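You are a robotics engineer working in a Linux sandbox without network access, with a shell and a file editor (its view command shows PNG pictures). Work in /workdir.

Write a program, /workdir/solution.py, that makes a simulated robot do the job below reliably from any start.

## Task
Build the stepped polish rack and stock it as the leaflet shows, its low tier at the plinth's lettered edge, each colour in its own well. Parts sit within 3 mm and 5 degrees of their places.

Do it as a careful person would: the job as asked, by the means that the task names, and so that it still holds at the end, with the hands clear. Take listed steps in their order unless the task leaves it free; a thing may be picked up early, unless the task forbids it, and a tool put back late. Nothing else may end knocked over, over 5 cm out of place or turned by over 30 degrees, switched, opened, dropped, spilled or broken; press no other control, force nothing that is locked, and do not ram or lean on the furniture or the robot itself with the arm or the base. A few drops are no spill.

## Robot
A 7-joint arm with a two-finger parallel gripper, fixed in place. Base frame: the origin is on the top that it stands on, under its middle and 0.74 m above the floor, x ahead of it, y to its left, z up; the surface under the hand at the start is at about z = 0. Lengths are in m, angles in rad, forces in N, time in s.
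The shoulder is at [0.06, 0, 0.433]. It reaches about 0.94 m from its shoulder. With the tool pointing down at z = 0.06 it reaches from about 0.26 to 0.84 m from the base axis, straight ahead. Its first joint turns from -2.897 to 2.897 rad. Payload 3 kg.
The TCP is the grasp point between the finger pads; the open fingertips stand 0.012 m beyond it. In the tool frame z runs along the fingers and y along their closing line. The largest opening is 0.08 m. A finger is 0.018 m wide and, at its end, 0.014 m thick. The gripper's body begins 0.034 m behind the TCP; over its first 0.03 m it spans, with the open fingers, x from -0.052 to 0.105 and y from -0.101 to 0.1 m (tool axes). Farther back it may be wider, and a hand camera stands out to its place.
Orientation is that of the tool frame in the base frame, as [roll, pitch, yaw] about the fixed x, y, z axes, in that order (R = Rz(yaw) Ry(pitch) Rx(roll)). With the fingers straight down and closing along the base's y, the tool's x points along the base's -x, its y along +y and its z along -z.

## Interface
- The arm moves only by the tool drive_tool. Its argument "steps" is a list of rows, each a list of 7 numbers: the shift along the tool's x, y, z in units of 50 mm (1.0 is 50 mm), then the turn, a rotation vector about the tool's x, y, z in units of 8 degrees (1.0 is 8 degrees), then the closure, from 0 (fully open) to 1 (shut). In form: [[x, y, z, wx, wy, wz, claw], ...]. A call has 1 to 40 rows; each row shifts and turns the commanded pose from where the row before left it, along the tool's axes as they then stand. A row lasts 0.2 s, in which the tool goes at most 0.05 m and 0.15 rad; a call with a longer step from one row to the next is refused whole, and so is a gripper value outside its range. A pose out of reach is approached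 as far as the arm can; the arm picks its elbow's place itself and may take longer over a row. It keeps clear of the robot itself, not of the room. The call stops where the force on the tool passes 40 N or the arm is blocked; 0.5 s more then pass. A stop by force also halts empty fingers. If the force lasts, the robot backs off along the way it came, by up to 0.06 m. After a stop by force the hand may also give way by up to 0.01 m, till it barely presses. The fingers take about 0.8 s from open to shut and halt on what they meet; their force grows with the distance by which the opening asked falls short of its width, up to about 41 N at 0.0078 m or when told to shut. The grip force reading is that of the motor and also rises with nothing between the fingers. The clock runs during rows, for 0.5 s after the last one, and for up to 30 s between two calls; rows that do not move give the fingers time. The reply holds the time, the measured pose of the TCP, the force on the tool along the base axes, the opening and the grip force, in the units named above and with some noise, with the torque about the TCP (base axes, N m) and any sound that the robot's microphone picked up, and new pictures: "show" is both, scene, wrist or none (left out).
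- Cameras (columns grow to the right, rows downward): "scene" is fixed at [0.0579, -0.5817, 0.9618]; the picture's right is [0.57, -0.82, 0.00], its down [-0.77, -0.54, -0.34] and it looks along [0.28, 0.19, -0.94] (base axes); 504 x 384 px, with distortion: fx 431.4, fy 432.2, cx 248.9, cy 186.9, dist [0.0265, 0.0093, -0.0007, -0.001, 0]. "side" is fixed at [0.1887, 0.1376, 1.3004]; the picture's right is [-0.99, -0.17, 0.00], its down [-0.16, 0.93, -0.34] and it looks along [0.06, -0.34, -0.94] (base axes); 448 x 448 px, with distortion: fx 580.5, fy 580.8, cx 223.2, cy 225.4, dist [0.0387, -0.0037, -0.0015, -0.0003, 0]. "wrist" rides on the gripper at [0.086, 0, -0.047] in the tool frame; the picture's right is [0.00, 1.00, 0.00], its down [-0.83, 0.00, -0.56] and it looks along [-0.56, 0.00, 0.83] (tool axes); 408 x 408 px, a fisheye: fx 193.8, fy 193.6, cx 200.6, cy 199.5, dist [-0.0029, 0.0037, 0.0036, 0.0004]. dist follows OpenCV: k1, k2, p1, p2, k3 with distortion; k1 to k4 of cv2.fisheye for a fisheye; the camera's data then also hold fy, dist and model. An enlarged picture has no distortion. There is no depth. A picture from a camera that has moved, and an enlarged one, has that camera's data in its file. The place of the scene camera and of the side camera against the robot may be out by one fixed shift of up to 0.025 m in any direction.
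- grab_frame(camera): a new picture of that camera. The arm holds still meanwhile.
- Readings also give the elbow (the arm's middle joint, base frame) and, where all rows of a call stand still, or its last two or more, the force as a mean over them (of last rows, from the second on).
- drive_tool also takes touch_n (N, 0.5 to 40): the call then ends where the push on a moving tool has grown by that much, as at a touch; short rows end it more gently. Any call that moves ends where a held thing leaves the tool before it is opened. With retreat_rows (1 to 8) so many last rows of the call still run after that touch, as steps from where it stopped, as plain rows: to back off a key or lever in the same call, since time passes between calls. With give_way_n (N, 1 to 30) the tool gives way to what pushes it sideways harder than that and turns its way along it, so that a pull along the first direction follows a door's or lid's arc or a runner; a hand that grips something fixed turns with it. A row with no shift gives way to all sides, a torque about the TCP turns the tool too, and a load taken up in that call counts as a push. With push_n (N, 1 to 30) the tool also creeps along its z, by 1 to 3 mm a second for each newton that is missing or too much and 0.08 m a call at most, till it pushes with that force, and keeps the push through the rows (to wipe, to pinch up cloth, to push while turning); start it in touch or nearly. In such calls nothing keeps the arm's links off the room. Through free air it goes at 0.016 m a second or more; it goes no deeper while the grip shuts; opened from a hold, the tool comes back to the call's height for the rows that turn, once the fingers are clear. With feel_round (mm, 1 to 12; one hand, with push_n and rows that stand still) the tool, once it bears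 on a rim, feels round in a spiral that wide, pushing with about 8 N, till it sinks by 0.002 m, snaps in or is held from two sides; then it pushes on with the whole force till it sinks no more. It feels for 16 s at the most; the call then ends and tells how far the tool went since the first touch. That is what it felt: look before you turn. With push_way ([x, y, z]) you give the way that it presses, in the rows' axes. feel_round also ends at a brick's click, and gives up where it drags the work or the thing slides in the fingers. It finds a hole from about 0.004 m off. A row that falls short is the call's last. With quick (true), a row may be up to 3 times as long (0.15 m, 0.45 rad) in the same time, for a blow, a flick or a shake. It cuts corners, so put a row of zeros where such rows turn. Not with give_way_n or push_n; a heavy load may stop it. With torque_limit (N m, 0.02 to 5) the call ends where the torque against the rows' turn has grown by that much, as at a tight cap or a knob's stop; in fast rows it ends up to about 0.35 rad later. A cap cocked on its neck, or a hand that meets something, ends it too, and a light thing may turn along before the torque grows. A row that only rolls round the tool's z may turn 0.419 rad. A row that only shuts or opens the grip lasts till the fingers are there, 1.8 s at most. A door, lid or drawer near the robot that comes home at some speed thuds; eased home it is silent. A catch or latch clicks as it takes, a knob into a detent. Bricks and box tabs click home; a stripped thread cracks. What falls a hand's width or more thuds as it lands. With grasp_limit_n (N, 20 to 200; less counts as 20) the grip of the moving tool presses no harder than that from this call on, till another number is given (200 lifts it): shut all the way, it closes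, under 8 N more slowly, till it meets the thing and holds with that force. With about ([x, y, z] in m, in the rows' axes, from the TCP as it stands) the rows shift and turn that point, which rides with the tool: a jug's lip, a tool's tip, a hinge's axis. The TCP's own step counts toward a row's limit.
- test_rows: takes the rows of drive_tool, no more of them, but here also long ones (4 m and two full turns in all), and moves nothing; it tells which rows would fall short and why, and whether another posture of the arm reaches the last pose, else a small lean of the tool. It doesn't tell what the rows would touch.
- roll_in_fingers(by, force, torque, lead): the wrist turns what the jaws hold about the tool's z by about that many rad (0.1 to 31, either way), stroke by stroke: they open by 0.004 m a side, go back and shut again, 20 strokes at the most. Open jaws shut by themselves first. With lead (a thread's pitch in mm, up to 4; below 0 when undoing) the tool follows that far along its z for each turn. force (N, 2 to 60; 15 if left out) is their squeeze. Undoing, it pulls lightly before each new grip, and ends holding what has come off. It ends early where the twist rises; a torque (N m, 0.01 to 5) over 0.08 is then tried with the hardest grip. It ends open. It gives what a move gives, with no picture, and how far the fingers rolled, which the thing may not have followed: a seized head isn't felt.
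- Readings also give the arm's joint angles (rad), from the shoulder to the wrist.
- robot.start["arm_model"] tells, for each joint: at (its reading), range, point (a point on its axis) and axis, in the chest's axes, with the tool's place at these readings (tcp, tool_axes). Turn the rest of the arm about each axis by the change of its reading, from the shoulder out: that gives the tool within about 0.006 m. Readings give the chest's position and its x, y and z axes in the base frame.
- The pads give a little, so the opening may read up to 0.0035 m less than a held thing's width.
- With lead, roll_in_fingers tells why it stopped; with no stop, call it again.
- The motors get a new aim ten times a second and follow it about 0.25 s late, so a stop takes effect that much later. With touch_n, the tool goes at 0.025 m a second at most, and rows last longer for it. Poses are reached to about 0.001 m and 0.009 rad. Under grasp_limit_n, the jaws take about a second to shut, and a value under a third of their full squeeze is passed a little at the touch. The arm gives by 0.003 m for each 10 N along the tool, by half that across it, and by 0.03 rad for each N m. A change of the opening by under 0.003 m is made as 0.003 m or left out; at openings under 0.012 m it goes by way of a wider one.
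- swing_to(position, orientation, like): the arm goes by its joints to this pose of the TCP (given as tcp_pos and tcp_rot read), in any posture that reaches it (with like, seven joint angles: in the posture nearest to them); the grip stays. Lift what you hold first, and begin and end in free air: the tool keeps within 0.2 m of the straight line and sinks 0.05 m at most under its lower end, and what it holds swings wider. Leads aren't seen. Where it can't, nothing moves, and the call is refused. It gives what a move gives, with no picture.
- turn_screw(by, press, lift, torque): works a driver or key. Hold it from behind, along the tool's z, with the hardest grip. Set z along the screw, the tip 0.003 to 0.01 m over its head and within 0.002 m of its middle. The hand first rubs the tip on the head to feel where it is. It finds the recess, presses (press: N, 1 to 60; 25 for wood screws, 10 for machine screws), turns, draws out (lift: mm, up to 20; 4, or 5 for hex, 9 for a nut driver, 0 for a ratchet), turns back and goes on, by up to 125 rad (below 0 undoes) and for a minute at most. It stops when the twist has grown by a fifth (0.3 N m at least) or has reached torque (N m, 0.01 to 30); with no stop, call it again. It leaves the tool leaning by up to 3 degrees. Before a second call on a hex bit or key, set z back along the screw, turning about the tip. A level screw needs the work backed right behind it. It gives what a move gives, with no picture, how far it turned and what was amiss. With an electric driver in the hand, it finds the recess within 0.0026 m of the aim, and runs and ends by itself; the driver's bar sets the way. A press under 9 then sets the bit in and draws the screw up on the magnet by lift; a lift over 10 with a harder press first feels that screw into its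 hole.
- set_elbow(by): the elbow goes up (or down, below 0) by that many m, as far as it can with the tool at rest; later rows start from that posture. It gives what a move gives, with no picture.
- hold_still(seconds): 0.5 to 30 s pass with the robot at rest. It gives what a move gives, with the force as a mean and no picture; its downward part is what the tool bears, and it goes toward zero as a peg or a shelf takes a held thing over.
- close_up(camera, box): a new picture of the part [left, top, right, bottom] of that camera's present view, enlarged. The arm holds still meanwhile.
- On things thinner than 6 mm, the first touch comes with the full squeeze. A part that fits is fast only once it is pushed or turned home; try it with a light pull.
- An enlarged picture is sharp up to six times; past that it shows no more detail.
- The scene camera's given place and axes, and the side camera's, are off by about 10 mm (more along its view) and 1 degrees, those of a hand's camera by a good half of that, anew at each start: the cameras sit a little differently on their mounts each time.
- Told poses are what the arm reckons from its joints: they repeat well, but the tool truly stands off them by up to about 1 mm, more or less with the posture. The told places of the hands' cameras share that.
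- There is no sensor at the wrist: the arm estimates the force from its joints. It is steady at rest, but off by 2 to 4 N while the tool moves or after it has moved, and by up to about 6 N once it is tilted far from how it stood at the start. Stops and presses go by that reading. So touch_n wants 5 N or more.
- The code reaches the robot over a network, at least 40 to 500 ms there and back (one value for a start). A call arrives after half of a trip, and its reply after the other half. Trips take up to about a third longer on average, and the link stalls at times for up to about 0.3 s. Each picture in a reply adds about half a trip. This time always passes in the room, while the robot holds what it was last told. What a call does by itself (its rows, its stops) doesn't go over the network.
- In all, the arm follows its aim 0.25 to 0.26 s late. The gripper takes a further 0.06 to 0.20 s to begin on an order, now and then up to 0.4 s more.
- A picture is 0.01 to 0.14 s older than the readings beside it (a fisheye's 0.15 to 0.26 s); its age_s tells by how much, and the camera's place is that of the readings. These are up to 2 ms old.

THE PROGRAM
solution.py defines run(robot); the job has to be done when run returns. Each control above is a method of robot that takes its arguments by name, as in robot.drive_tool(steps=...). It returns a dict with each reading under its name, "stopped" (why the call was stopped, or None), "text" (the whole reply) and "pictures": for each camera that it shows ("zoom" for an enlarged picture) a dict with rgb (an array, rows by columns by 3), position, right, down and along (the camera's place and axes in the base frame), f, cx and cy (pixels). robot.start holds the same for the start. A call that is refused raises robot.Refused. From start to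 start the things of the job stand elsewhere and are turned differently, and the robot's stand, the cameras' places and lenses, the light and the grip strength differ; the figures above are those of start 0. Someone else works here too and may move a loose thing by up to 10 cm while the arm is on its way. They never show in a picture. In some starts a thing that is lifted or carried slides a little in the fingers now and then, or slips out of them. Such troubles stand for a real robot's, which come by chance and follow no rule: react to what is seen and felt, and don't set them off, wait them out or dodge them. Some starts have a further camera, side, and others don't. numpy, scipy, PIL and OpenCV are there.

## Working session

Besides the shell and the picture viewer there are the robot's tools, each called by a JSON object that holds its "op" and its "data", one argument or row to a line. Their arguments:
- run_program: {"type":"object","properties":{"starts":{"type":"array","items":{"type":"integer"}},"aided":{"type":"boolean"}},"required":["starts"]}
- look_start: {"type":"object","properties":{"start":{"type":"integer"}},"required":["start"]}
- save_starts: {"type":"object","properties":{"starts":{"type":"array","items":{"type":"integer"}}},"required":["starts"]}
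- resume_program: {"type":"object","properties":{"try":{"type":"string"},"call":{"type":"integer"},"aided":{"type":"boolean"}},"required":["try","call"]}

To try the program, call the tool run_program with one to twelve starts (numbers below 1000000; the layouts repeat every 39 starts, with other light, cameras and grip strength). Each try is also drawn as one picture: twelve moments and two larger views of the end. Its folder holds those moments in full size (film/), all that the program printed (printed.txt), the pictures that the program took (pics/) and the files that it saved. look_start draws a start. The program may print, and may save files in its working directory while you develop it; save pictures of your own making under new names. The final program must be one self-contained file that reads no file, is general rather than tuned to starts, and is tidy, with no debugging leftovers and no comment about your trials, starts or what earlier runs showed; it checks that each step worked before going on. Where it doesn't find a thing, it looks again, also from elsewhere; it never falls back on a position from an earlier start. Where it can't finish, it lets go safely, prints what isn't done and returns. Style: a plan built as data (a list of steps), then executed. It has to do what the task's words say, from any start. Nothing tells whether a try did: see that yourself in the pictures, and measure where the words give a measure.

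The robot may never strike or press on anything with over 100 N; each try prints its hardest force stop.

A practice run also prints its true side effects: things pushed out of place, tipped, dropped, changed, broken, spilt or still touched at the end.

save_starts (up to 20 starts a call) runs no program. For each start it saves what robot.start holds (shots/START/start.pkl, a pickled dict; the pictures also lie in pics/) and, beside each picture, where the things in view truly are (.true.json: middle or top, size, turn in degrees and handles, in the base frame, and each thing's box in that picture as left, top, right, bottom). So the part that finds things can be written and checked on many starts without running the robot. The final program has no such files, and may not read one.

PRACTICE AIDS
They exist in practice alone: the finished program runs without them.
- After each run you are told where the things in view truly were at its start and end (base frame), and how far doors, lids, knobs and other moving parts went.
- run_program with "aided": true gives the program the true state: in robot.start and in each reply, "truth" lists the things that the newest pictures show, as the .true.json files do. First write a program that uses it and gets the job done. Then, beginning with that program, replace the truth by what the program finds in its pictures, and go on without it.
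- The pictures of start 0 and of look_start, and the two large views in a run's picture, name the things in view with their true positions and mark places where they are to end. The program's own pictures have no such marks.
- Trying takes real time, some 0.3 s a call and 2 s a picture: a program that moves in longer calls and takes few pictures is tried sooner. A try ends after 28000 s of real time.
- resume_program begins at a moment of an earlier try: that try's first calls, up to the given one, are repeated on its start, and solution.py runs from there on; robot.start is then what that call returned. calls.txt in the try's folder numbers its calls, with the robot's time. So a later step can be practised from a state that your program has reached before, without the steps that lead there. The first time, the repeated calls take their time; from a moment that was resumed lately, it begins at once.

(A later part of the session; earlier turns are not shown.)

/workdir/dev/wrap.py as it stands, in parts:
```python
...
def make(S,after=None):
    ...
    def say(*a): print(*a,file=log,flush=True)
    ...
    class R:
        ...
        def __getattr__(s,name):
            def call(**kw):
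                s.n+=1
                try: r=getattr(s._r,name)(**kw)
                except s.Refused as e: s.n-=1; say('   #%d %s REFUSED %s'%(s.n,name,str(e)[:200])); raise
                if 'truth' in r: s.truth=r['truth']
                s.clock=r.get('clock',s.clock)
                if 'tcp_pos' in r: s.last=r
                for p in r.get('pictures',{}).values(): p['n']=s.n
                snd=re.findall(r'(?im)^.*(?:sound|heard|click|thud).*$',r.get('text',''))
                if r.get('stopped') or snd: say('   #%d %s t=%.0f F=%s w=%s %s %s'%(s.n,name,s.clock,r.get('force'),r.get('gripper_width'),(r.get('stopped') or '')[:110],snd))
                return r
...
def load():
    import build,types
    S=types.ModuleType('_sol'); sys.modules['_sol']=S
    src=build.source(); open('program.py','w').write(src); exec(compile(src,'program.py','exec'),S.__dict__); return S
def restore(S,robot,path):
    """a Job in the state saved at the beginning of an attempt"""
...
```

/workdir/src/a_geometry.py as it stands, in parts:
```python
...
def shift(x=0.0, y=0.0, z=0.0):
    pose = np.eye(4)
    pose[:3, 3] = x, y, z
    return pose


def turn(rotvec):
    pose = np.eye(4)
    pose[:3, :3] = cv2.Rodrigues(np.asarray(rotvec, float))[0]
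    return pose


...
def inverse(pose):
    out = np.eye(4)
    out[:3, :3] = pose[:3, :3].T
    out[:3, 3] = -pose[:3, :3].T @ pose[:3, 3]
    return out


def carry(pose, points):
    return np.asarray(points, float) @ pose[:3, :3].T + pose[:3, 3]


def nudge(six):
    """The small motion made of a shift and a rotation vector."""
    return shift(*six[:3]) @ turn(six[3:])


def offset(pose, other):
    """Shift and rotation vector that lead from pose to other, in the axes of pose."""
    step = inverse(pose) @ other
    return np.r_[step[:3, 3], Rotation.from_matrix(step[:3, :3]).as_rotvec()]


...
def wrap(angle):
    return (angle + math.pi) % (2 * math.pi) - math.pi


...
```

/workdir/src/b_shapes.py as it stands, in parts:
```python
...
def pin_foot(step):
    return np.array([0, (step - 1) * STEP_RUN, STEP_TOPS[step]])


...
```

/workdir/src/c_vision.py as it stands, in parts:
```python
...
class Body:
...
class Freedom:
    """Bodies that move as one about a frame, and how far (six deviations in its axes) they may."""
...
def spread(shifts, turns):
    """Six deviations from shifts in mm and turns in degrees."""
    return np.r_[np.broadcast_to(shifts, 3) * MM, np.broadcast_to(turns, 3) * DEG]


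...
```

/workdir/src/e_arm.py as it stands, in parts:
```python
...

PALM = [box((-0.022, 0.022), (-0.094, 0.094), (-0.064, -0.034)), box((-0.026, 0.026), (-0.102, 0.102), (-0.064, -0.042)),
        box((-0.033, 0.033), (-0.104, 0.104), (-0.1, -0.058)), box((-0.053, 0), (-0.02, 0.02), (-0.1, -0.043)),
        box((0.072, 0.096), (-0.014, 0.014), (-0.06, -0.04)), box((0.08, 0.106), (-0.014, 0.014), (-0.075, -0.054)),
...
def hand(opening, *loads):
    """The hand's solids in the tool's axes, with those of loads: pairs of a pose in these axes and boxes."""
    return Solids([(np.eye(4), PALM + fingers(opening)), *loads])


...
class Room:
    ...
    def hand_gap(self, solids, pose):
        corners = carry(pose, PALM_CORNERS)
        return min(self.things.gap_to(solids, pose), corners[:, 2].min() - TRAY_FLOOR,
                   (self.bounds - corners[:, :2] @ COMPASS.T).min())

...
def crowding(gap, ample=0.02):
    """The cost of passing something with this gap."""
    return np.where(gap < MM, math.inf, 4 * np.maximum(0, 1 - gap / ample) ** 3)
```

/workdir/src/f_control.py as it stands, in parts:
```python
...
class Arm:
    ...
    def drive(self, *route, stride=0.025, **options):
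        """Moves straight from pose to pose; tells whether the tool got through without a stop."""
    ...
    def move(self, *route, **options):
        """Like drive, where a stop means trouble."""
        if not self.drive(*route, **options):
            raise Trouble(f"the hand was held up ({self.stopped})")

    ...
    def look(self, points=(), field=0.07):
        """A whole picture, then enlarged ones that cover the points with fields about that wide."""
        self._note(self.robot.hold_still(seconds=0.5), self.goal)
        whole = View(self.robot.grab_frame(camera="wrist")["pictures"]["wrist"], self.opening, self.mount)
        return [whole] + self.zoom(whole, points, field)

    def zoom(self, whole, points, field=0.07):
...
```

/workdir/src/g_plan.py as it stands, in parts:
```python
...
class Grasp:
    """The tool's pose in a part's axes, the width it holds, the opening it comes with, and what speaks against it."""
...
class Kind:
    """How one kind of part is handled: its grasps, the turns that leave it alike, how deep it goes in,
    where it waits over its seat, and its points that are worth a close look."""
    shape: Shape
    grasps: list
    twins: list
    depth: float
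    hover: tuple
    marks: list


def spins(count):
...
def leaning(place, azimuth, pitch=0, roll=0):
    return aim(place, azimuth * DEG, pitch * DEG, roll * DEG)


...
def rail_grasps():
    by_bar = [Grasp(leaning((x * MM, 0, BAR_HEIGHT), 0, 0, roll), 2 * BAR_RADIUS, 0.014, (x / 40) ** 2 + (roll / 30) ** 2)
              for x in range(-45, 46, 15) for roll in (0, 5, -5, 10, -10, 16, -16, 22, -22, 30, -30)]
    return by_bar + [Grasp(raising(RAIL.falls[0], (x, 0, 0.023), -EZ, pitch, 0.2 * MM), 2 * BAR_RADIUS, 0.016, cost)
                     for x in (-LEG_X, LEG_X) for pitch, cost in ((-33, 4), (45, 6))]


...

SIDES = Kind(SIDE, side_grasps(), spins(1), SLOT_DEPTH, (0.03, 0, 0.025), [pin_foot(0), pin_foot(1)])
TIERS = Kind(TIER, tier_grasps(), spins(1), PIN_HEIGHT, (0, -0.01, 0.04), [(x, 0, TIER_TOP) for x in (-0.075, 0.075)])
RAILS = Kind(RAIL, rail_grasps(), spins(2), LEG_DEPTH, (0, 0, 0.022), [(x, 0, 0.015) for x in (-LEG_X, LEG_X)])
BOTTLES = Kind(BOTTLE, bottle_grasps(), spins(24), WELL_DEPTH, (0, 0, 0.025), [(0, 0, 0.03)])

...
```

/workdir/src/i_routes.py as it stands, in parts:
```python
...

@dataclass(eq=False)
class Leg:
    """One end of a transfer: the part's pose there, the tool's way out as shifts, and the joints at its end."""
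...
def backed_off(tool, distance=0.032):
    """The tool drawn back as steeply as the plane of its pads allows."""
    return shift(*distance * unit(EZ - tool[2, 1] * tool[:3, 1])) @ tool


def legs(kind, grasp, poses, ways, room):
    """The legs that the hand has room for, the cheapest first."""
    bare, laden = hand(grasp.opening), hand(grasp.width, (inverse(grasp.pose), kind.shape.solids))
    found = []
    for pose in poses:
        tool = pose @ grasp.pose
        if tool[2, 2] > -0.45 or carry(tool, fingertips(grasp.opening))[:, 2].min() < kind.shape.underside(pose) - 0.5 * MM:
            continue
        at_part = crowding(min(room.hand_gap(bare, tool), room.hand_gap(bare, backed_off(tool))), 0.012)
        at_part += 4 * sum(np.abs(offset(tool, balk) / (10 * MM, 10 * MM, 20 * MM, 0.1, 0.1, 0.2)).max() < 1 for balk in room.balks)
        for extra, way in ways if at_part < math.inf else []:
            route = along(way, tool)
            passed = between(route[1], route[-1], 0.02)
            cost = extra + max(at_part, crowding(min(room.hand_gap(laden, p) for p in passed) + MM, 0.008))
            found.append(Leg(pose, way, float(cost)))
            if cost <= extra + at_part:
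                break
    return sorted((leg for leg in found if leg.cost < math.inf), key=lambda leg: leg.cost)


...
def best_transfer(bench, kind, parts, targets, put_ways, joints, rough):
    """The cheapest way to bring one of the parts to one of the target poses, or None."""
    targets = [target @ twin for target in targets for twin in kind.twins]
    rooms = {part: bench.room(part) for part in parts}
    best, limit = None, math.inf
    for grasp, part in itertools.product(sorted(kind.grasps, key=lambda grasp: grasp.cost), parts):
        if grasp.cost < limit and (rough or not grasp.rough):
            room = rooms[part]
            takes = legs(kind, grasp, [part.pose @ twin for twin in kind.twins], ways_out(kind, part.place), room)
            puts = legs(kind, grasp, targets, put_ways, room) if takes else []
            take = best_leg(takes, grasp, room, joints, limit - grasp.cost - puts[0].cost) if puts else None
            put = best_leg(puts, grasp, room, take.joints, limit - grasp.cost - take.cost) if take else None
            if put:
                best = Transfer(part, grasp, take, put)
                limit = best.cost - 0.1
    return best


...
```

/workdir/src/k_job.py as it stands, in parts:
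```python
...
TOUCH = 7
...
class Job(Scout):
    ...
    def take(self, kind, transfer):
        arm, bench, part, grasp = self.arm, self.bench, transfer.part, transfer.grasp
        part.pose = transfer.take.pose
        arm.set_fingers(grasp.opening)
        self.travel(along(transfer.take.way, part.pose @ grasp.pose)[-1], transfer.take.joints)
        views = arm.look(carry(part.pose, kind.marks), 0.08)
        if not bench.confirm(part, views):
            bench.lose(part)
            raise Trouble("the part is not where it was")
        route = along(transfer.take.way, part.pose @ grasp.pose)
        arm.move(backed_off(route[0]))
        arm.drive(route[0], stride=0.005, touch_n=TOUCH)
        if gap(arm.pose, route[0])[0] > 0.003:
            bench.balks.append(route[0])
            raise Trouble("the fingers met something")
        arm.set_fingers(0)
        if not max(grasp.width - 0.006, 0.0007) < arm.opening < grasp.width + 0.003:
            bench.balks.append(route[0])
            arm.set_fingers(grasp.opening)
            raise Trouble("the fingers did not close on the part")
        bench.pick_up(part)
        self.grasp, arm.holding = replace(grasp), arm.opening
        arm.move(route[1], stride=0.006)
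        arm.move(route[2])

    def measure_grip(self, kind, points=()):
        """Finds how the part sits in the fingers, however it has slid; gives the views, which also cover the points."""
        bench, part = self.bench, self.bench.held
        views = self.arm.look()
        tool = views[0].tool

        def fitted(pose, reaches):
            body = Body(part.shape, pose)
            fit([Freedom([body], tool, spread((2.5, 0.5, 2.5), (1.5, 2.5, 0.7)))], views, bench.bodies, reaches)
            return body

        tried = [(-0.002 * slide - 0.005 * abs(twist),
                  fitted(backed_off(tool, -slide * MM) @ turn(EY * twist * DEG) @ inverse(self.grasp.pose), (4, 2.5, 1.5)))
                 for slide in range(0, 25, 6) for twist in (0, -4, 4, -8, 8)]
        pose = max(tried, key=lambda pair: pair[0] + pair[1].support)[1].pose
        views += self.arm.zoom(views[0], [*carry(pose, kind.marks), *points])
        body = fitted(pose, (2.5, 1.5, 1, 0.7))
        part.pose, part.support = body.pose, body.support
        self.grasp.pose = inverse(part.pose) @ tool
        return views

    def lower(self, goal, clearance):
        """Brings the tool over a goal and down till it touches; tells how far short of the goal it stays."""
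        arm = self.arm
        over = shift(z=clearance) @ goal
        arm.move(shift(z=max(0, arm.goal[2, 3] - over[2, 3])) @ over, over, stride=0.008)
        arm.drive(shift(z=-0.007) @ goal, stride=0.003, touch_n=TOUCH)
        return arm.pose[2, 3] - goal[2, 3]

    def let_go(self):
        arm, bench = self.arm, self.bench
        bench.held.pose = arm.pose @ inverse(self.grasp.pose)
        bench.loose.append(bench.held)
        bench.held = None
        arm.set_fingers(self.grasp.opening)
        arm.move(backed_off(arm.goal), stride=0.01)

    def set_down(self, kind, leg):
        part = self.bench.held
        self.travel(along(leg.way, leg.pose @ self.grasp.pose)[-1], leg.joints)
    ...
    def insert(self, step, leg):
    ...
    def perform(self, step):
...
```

View /workdir/view/a.png

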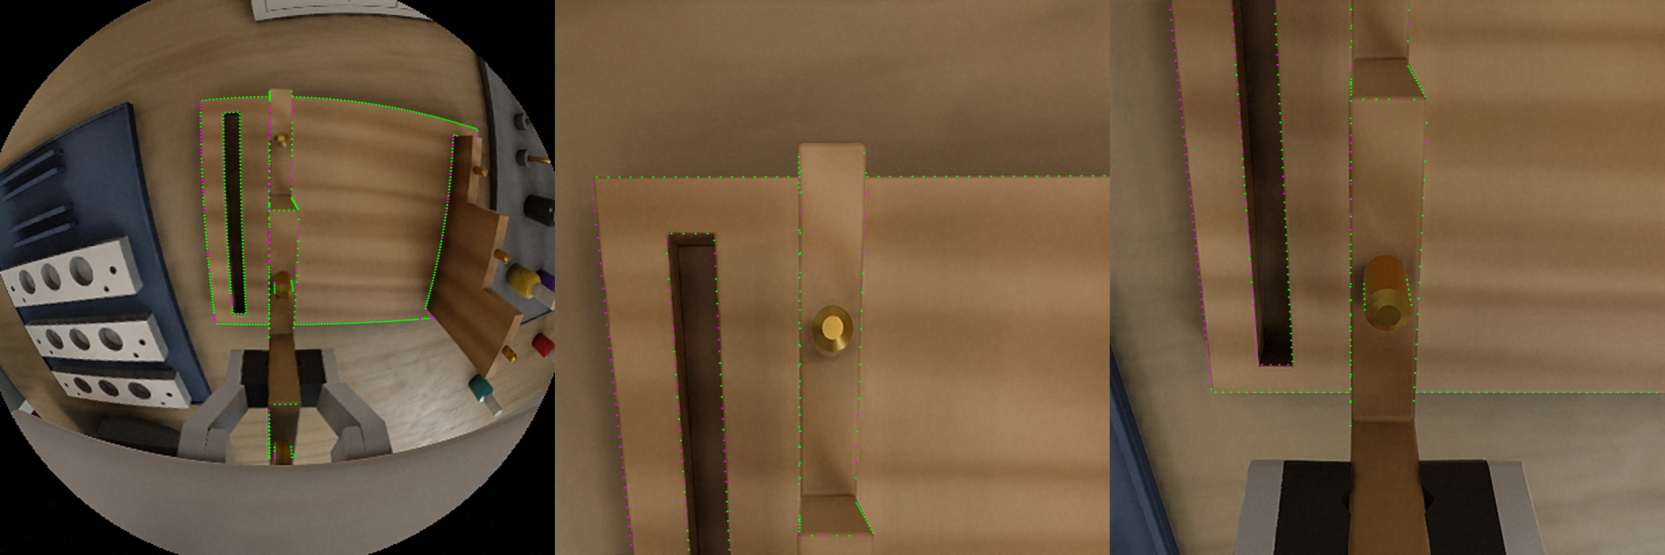

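```bash
cd /workdir; python3 - <<'EOF'
p='src/g_plan.py'; s=open(p).read()
s=s.replace('''    by_bar = [Grasp(leaning((x * MM, 0, BAR_HEIGHT), 0, 0, roll), 2 * BAR_RADIUS, 0.014, (x / 40) ** 2 + (roll / 30) ** 2)
              for x in range(-45, 46, 15) for roll in (0, 5, -5, 10, -10, 16, -16, 22, -22, 30, -30)]
''','''    by_bar = [Grasp(leaning((x * MM, 0, BAR_HEIGHT), 0, pitch) @ shift(z=-reach * MM), 2 * BAR_RADIUS, 0.014,
                    (x / 40) ** 2 + (pitch / 15) ** 2 + reach / 8)
              for x in range(-45, 46, 15) for pitch in (0, 12, -12) for reach in (0, 4, 7.5)]
''')
s=s.replace('''    """How one kind of part is handled: its grasps, the turns that leave it alike, how deep it goes in,
    where it waits over its seat, and its points that are worth a close look."""''','''    """How one kind of part is handled: its grasps, the turns that leave it alike, how deep it goes in, where it waits
    over its seat, its points that are worth a close look, and how far (degrees) it may roll and yaw between the pads."""''')
s=s.replace("    marks: list\n","    marks: list\n    play: tuple\n")
s=s.replace("[pin_foot(0), pin_foot(1)])","[pin_foot(0), pin_foot(1)], (0.03, 0.1))")
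s=s.replace("for x in (-0.075, 0.075)])","for x in (-0.075, 0.075)], (0.5, 0.5))")
s=s.replace("[(x, 0, 0.015) for x in (-LEG_X, LEG_X)])","[(x, 0, 0.015) for x in (-LEG_X, LEG_X)], (3, 0.3))")
s=s.replace("[(0, 0, 0.03)])","[(0, 0, 0.03)], (0.3, 0.3))")
open(p,'w').write(s)
p='src/e_arm.py'; s=open(p).read()
s=s.replace("PALM = [box((-0.022, 0.022), (-0.094, 0.094), (-0.064, -0.034)), box((-0.026, 0.026), (-0.102, 0.102), (-0.064, -0.042)),\n        box((-0.033","PALM = [box((-0.022, 0.022), (-0.088, 0.088), (-0.064, -0.034)), box((-0.024, 0.024), (-0.096, 0.096), (-0.064, -0.0365)),\n        box((-0.026, 0.026), (-0.102, 0.102), (-0.064, -0.041)), box((-0.033")
open(p,'w').write(s)
p='src/i_routes.py'; s=open(p).read()
s=s.replace('''        at_part = crowding(min(room.hand_gap(bare, tool), room.hand_gap(bare, backed_off(tool))), 0.012)
''','''        at_part = crowding(min(room.hand_gap(bare, shift(z=slack) @ tool), room.hand_gap(bare, backed_off(tool))), 0.012)
''')
s=s.replace('''def legs(kind, grasp, poses, ways, room):
    """The legs that the hand has room for, the cheapest first."""''','''def legs(kind, grasp, poses, ways, room, slack=0.0):
    """The legs that the hand has room for if it may stay high by slack, the cheapest first."""''')
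s=s.replace("puts = legs(kind, grasp, targets, put_ways, room) if takes","puts = legs(kind, grasp, targets, put_ways, room, SLACK * (kind is RAILS)) if takes")
s=s.replace('''@dataclass(eq=False)
class Leg:''','''SLACK = 3.5 * MM


@dataclass(eq=False)
class Leg:''')
open(p,'w').write(s)
p='src/k_job.py'; s=open(p).read()
a=s.index("    def measure_grip"); b=s.index("    def let_go")
s=s[:a]+'''    def measure_grip(self, kind, points=()):
        """Finds how the part sits in the fingers, however it has slid; gives the views, which also cover the points.
        The pads centre the part, so what it seems to lie off their middle goes into the camera's calibration."""
        arm, bench, part = self.arm, self.bench, self.bench.held
        views = arm.look()
        tool, taken = views[0].tool, inverse(self.taken)

        def flat(pose):
            return nudge(offset(np.eye(4), inverse(tool) @ pose @ self.taken) * (1, 0, 1, 0, 1, 0))

        def fitted(slip, reaches):
            body = Body(part.shape, tool @ slip @ taken)
            fit([Freedom([body], tool, spread((2.5, 0.7, 2.5), (kind.play[0], 2.5, kind.play[1])))], views, bench.bodies, reaches)
            return body

        last = flat(tool @ inverse(self.grasp.pose))
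        tried = [(-0.002 * slide - 0.005 * abs(twist),
                  fitted(inverse(tool) @ backed_off(tool, -slide * MM) @ turn(EY * twist * DEG) @ last, (4, 2.5, 1.5)))
                 for slide in range(0, 25, 6) for twist in (0, -4, 4, -8, 8)]
        pose = max(tried, key=lambda pair: pair[0] + pair[1].support)[1].pose
        views += arm.zoom(views[0], [*carry(pose, kind.marks), *points])
        body = fitted(flat(pose), (4, 2.5, 1.5, 1, 0.7))
        aside = (inverse(tool) @ body.pose @ self.taken)[1, 3] * (body.support > 0.7)
        arm.mount.pose = shift(x=-aside) @ arm.mount.pose
        part.pose, part.support = shift(*-aside * tool[:3, 1]) @ body.pose, body.support
        self.grasp.pose = inverse(part.pose) @ tool
        return views

    def lower(self, goal, clearance):
        """Brings the tool over a goal and down till the part touches, or the hand nearly does;
        tells how far short of the goal it stays."""
        arm, room, bare = self.arm, self.bench.room(), hand(self.arm.opening)
        over = shift(z=clearance) @ goal
        arm.move(shift(z=max(0, arm.goal[2, 3] - over[2, 3])) @ over, over, stride=0.008)
        ends = [shift(z=z) @ goal for z in np.arange(-0.006, clearance, 0.5 * MM)]
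        arm.drive(next((end for end in ends if room.hand_gap(bare, end) > 0.7 * MM), over), stride=0.003, touch_n=TOUCH)
        return arm.pose[2, 3] - goal[2, 3]

'''+s[b:]
s=s.replace("self.grasp, arm.holding = replace(grasp), arm.opening","self.grasp, self.taken, arm.holding = replace(grasp), grasp.pose, arm.opening")
open(p,'w').write(s)
p='dev/wrap.py'; s=open(p).read()
s=s.replace("say('   #%d %s REFUSED %s'%(s.n,name,str(e)[:200]))","say('   #%d %s REFUSED %s from %s to %s'%(s.n,name,str(e)[:200],list(s.last['joint angles']),np.round(kw.get('like',[]),3).tolist()))")
s=s.replace("                if 'tcp_pos' in r: s.last=r\n","                if 'tcp_pos' in r: s.last=r\n                if name=='swing_to' and np.abs(np.array(r['joint angles'])-kw['like']).max()>.06: say('   #%d swing ended off by'%s.n,np.array(r['joint angles'])-kw['like'])\n")
open(p,'w').write(s)
EOF
cat > dev/res.py <<'EOF'
"""writes a solution.py that goes on from a saved state: res.py RUN N [number of steps]"""
import sys
run,n=sys.argv[1],int(sys.argv[2]); k=int(sys.argv[3]) if len(sys.argv)>3 else 99
open('/workdir/solution.py','w').write(f'''import sys; sys.path.insert(0,'/workdir/dev')
import wrap
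def run(robot):
    S=wrap.load()
    def go(r):
        job=wrap.restore(S,r,'/workdir/runs/{run}/state_{n:04d}.pkl')
        for step in [s for s in S.PLAN if s.name not in job.bench.built][:{k}]: job.perform(step)
    wrap.make(S,go)[0](robot)
''')
EOF
python3 dev/res.py 011_start0 234
```

```text
(no output)
```

{"op": "resume_program", "data": {
  "try": "011_start0",
  "call": 225
}}

```text
start 0: the program ran to its end; ended at 449 s after 55 calls; force stops 0; side effects: none; picture: runs/014_start0/film.png
truly, at the start (base frame, m): rack plinth middle [0.336, -0.321, 0.01], turned 80.0 degrees; stepped side middle [0.393, -0.045, 0.066], turned 178.0 degrees; stepped side middle [0.443, -0.047, 0.066], turned 178.0 degrees; rack tier middle [0.191, -0.036, 0.016], turned -92.0 degrees; guard rail middle [0.38, -0.58, 0.026], turned -90.0 degrees; gel polish middle [0.113, -0.644, 0.034], turned -50.0 degrees; gel polish middle [0.323, -0.646, 0.042], turned -90.0 degrees; gel polish middle [0.255, -0.515, 0.042], turned 93.0 degrees; rack tier middle [0.265, -0.039, 0.016], turned -92.0 degrees; guard rail middle [0.415, -0.58, 0.026], turned -90.0 degrees; gel polish middle [0.265, -0.646, 0.042], turned -90.0 degrees; gel polish middle [0.079, -0.515, 0.034], turned -29.0 degrees; gel polish middle [0.323, -0.58, 0.042], turned -90.0 degrees; rack tier middle [0.339, -0.043, 0.016], turned -92.0 degrees; guard rail middle [0.45, -0.58, 0.026], turned -90.0 degrees; gel polish middle [0.238, -0.573, 0.042], turned 47.0 degrees
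truly, at the end (base frame, m): rack plinth middle [0.336, -0.321, 0.01], turned 80.0 degrees; stepped side middle [0.321, -0.404, 0.065], turned 80.0 degrees; stepped side middle [0.351, -0.237, 0.065], turned 80.0 degrees; rack tier middle [0.287, -0.312, 0.119], turned 80.0 degrees; guard rail middle [0.4, -0.333, 0.063], turned -100.0 degrees; gel polish middle [0.113, -0.644, 0.034], turned -50.0 degrees; gel polish middle [0.323, -0.646, 0.042], turned -90.0 degrees; gel polish middle [0.255, -0.515, 0.042], turned 93.0 degrees; rack tier middle [0.336, -0.32, 0.084], turned 80.0 degrees; guard rail middle [0.352, -0.323, 0.098], turned -100.0 degrees; gel polish middle [0.265, -0.646, 0.042], turned -90.0 degrees; gel polish middle [0.079, -0.515, 0.034], turned -29.0 degrees; gel polish middle [0.323, -0.58, 0.042], turned -90.0 degrees; rack tier middle [0.385, -0.33, 0.049], turned 80.0 degrees; guard rail middle [0.45, -0.58, 0.026], turned -90.0 degrees; gel polish middle [0.238, -0.573, 0.042], turned 47.0 degrees
rail of the middle tier: the part slipped out of the fingers
EXC ~^^^^^^^^^^^^^
  File "program.py", line 1681, in attempt
    self.search(step.sort)
    ~~~~~~~~~~~^^^^^^^^^^^
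  File "program.py", line 1549, in search
    raise SystemExit("lost")
SystemExit: lost
```

```bash
cd /workdir; cat > dev/lg.sh <<'EOF'
#!/bin/bash
grep -v -E "fit (fitted|measure_rack|insert)|the force on the tool changed" /workdir/runs/$1/log.txt | cut -c1-${2:-200}
EOF
chmod +x dev/lg.sh; dev/lg.sh 014_start0
```

```text
STEP rail of the low tier #0 t=0
  take #0 t=0 rail  [ 381.43 -581.38   26.56] w 5 tool z [ 0. -0. -1.] at [ 0.  0. 42.] cost 0.4 2.5 [-1.04  0.84 -0.03  1.7   0.04  0.61 -2.68]
   fit confirm #7: rail [ -0.8   0.1  -0.3  -0.    0.  -18.6] 0.64 
   took w 4.0 F 41.0
   grip slid [  1.34   0.01   0.54  -6.92 -13.2    2.81] w 4.0 sup 0.96
   fit fit_rack #20: plinth [ 0.2 -0.5  0.4  0.1  0.2 -5.1] 0.55 0.69 0.85 0.92 0.65 0.98 
   lowered: short 3.4 [1.5, -1.4, 1.7]
   fit fit_rack #28: plinth [-0.2  0.2  0.2  0.5  0.5  2.8] 0.56 0.80 0.62 0.87 0.56 0.99 
   stands at [ 1.  -0.5 -1.1 -7.9 -7.9 -6.4] 0.85
STEP rail of the middle tier #28 t=405
  take #28 t=405 rail  [ 416.75 -581.66   26.53] w 5 tool z [ 0. -0. -1.] at [ 0.  0. 42.] cost 0.3 0.2 [-1.01  0.88 -0.01  1.61  0.02  0.65 -2.62]
   fit confirm #33: rail [ -0.6   0.5  -0.2   0.   -0.2 -22.1] 0.61 
   took w 4.0 F 40.5
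   #41 drive_tool t=422 F=[-0.6, -0.7, 0.3] w=0.0 stopped in row 1: the held thing left the tool; the commanded pose is now the measured one []
PRINT rail of the middle tier: the part slipped out of the fingers
STEP rail of the middle tier #42 t=424
   #43 swing ended off by [ 0.1   0.   -0.1  -0.    0.01  0.   -0.01]
   #46 swing ended off by [-0.2   0.    0.2   0.    0.01 -0.   -0.01]
   #52 swing ended off by [ 0.15 -0.   -0.15  0.   -0.   -0.    0.  ]
Traceback (most recent call last):
  File "/workdir/dev/wrap.py", line 58, in run
    try: (after or S.run)(r)
         ~~~~~~~~~~~~~~~~^^^
  File "solution.py", line 7, in go
    for step in [s for s in S.PLAN if s.name not in job.bench.built][:99]: job.perform(step)
                                                                           ~~~~~~~~~~~^^^^^^
  File "program.py", line 1710, in perform
    self.attempt(step)
    ~~~~~~~~~~~~^^^^^^
  File "/workdir/dev/wrap.py", line 43, in h
    f and f(self,*a,**k); r=g(self,*a,**k); post and post(self,r,*a,**k); return r
                            ~^^^^^^^^^^^^^
  File "program.py", line 1681, in attempt
    self.search(step.sort)
    ~~~~~~~~~~~^^^^^^^^^^^
  File "program.py", line 1549, in search
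    raise SystemExit("lost")
SystemExit: lost

real 117 s, clock 448, calls 55
```

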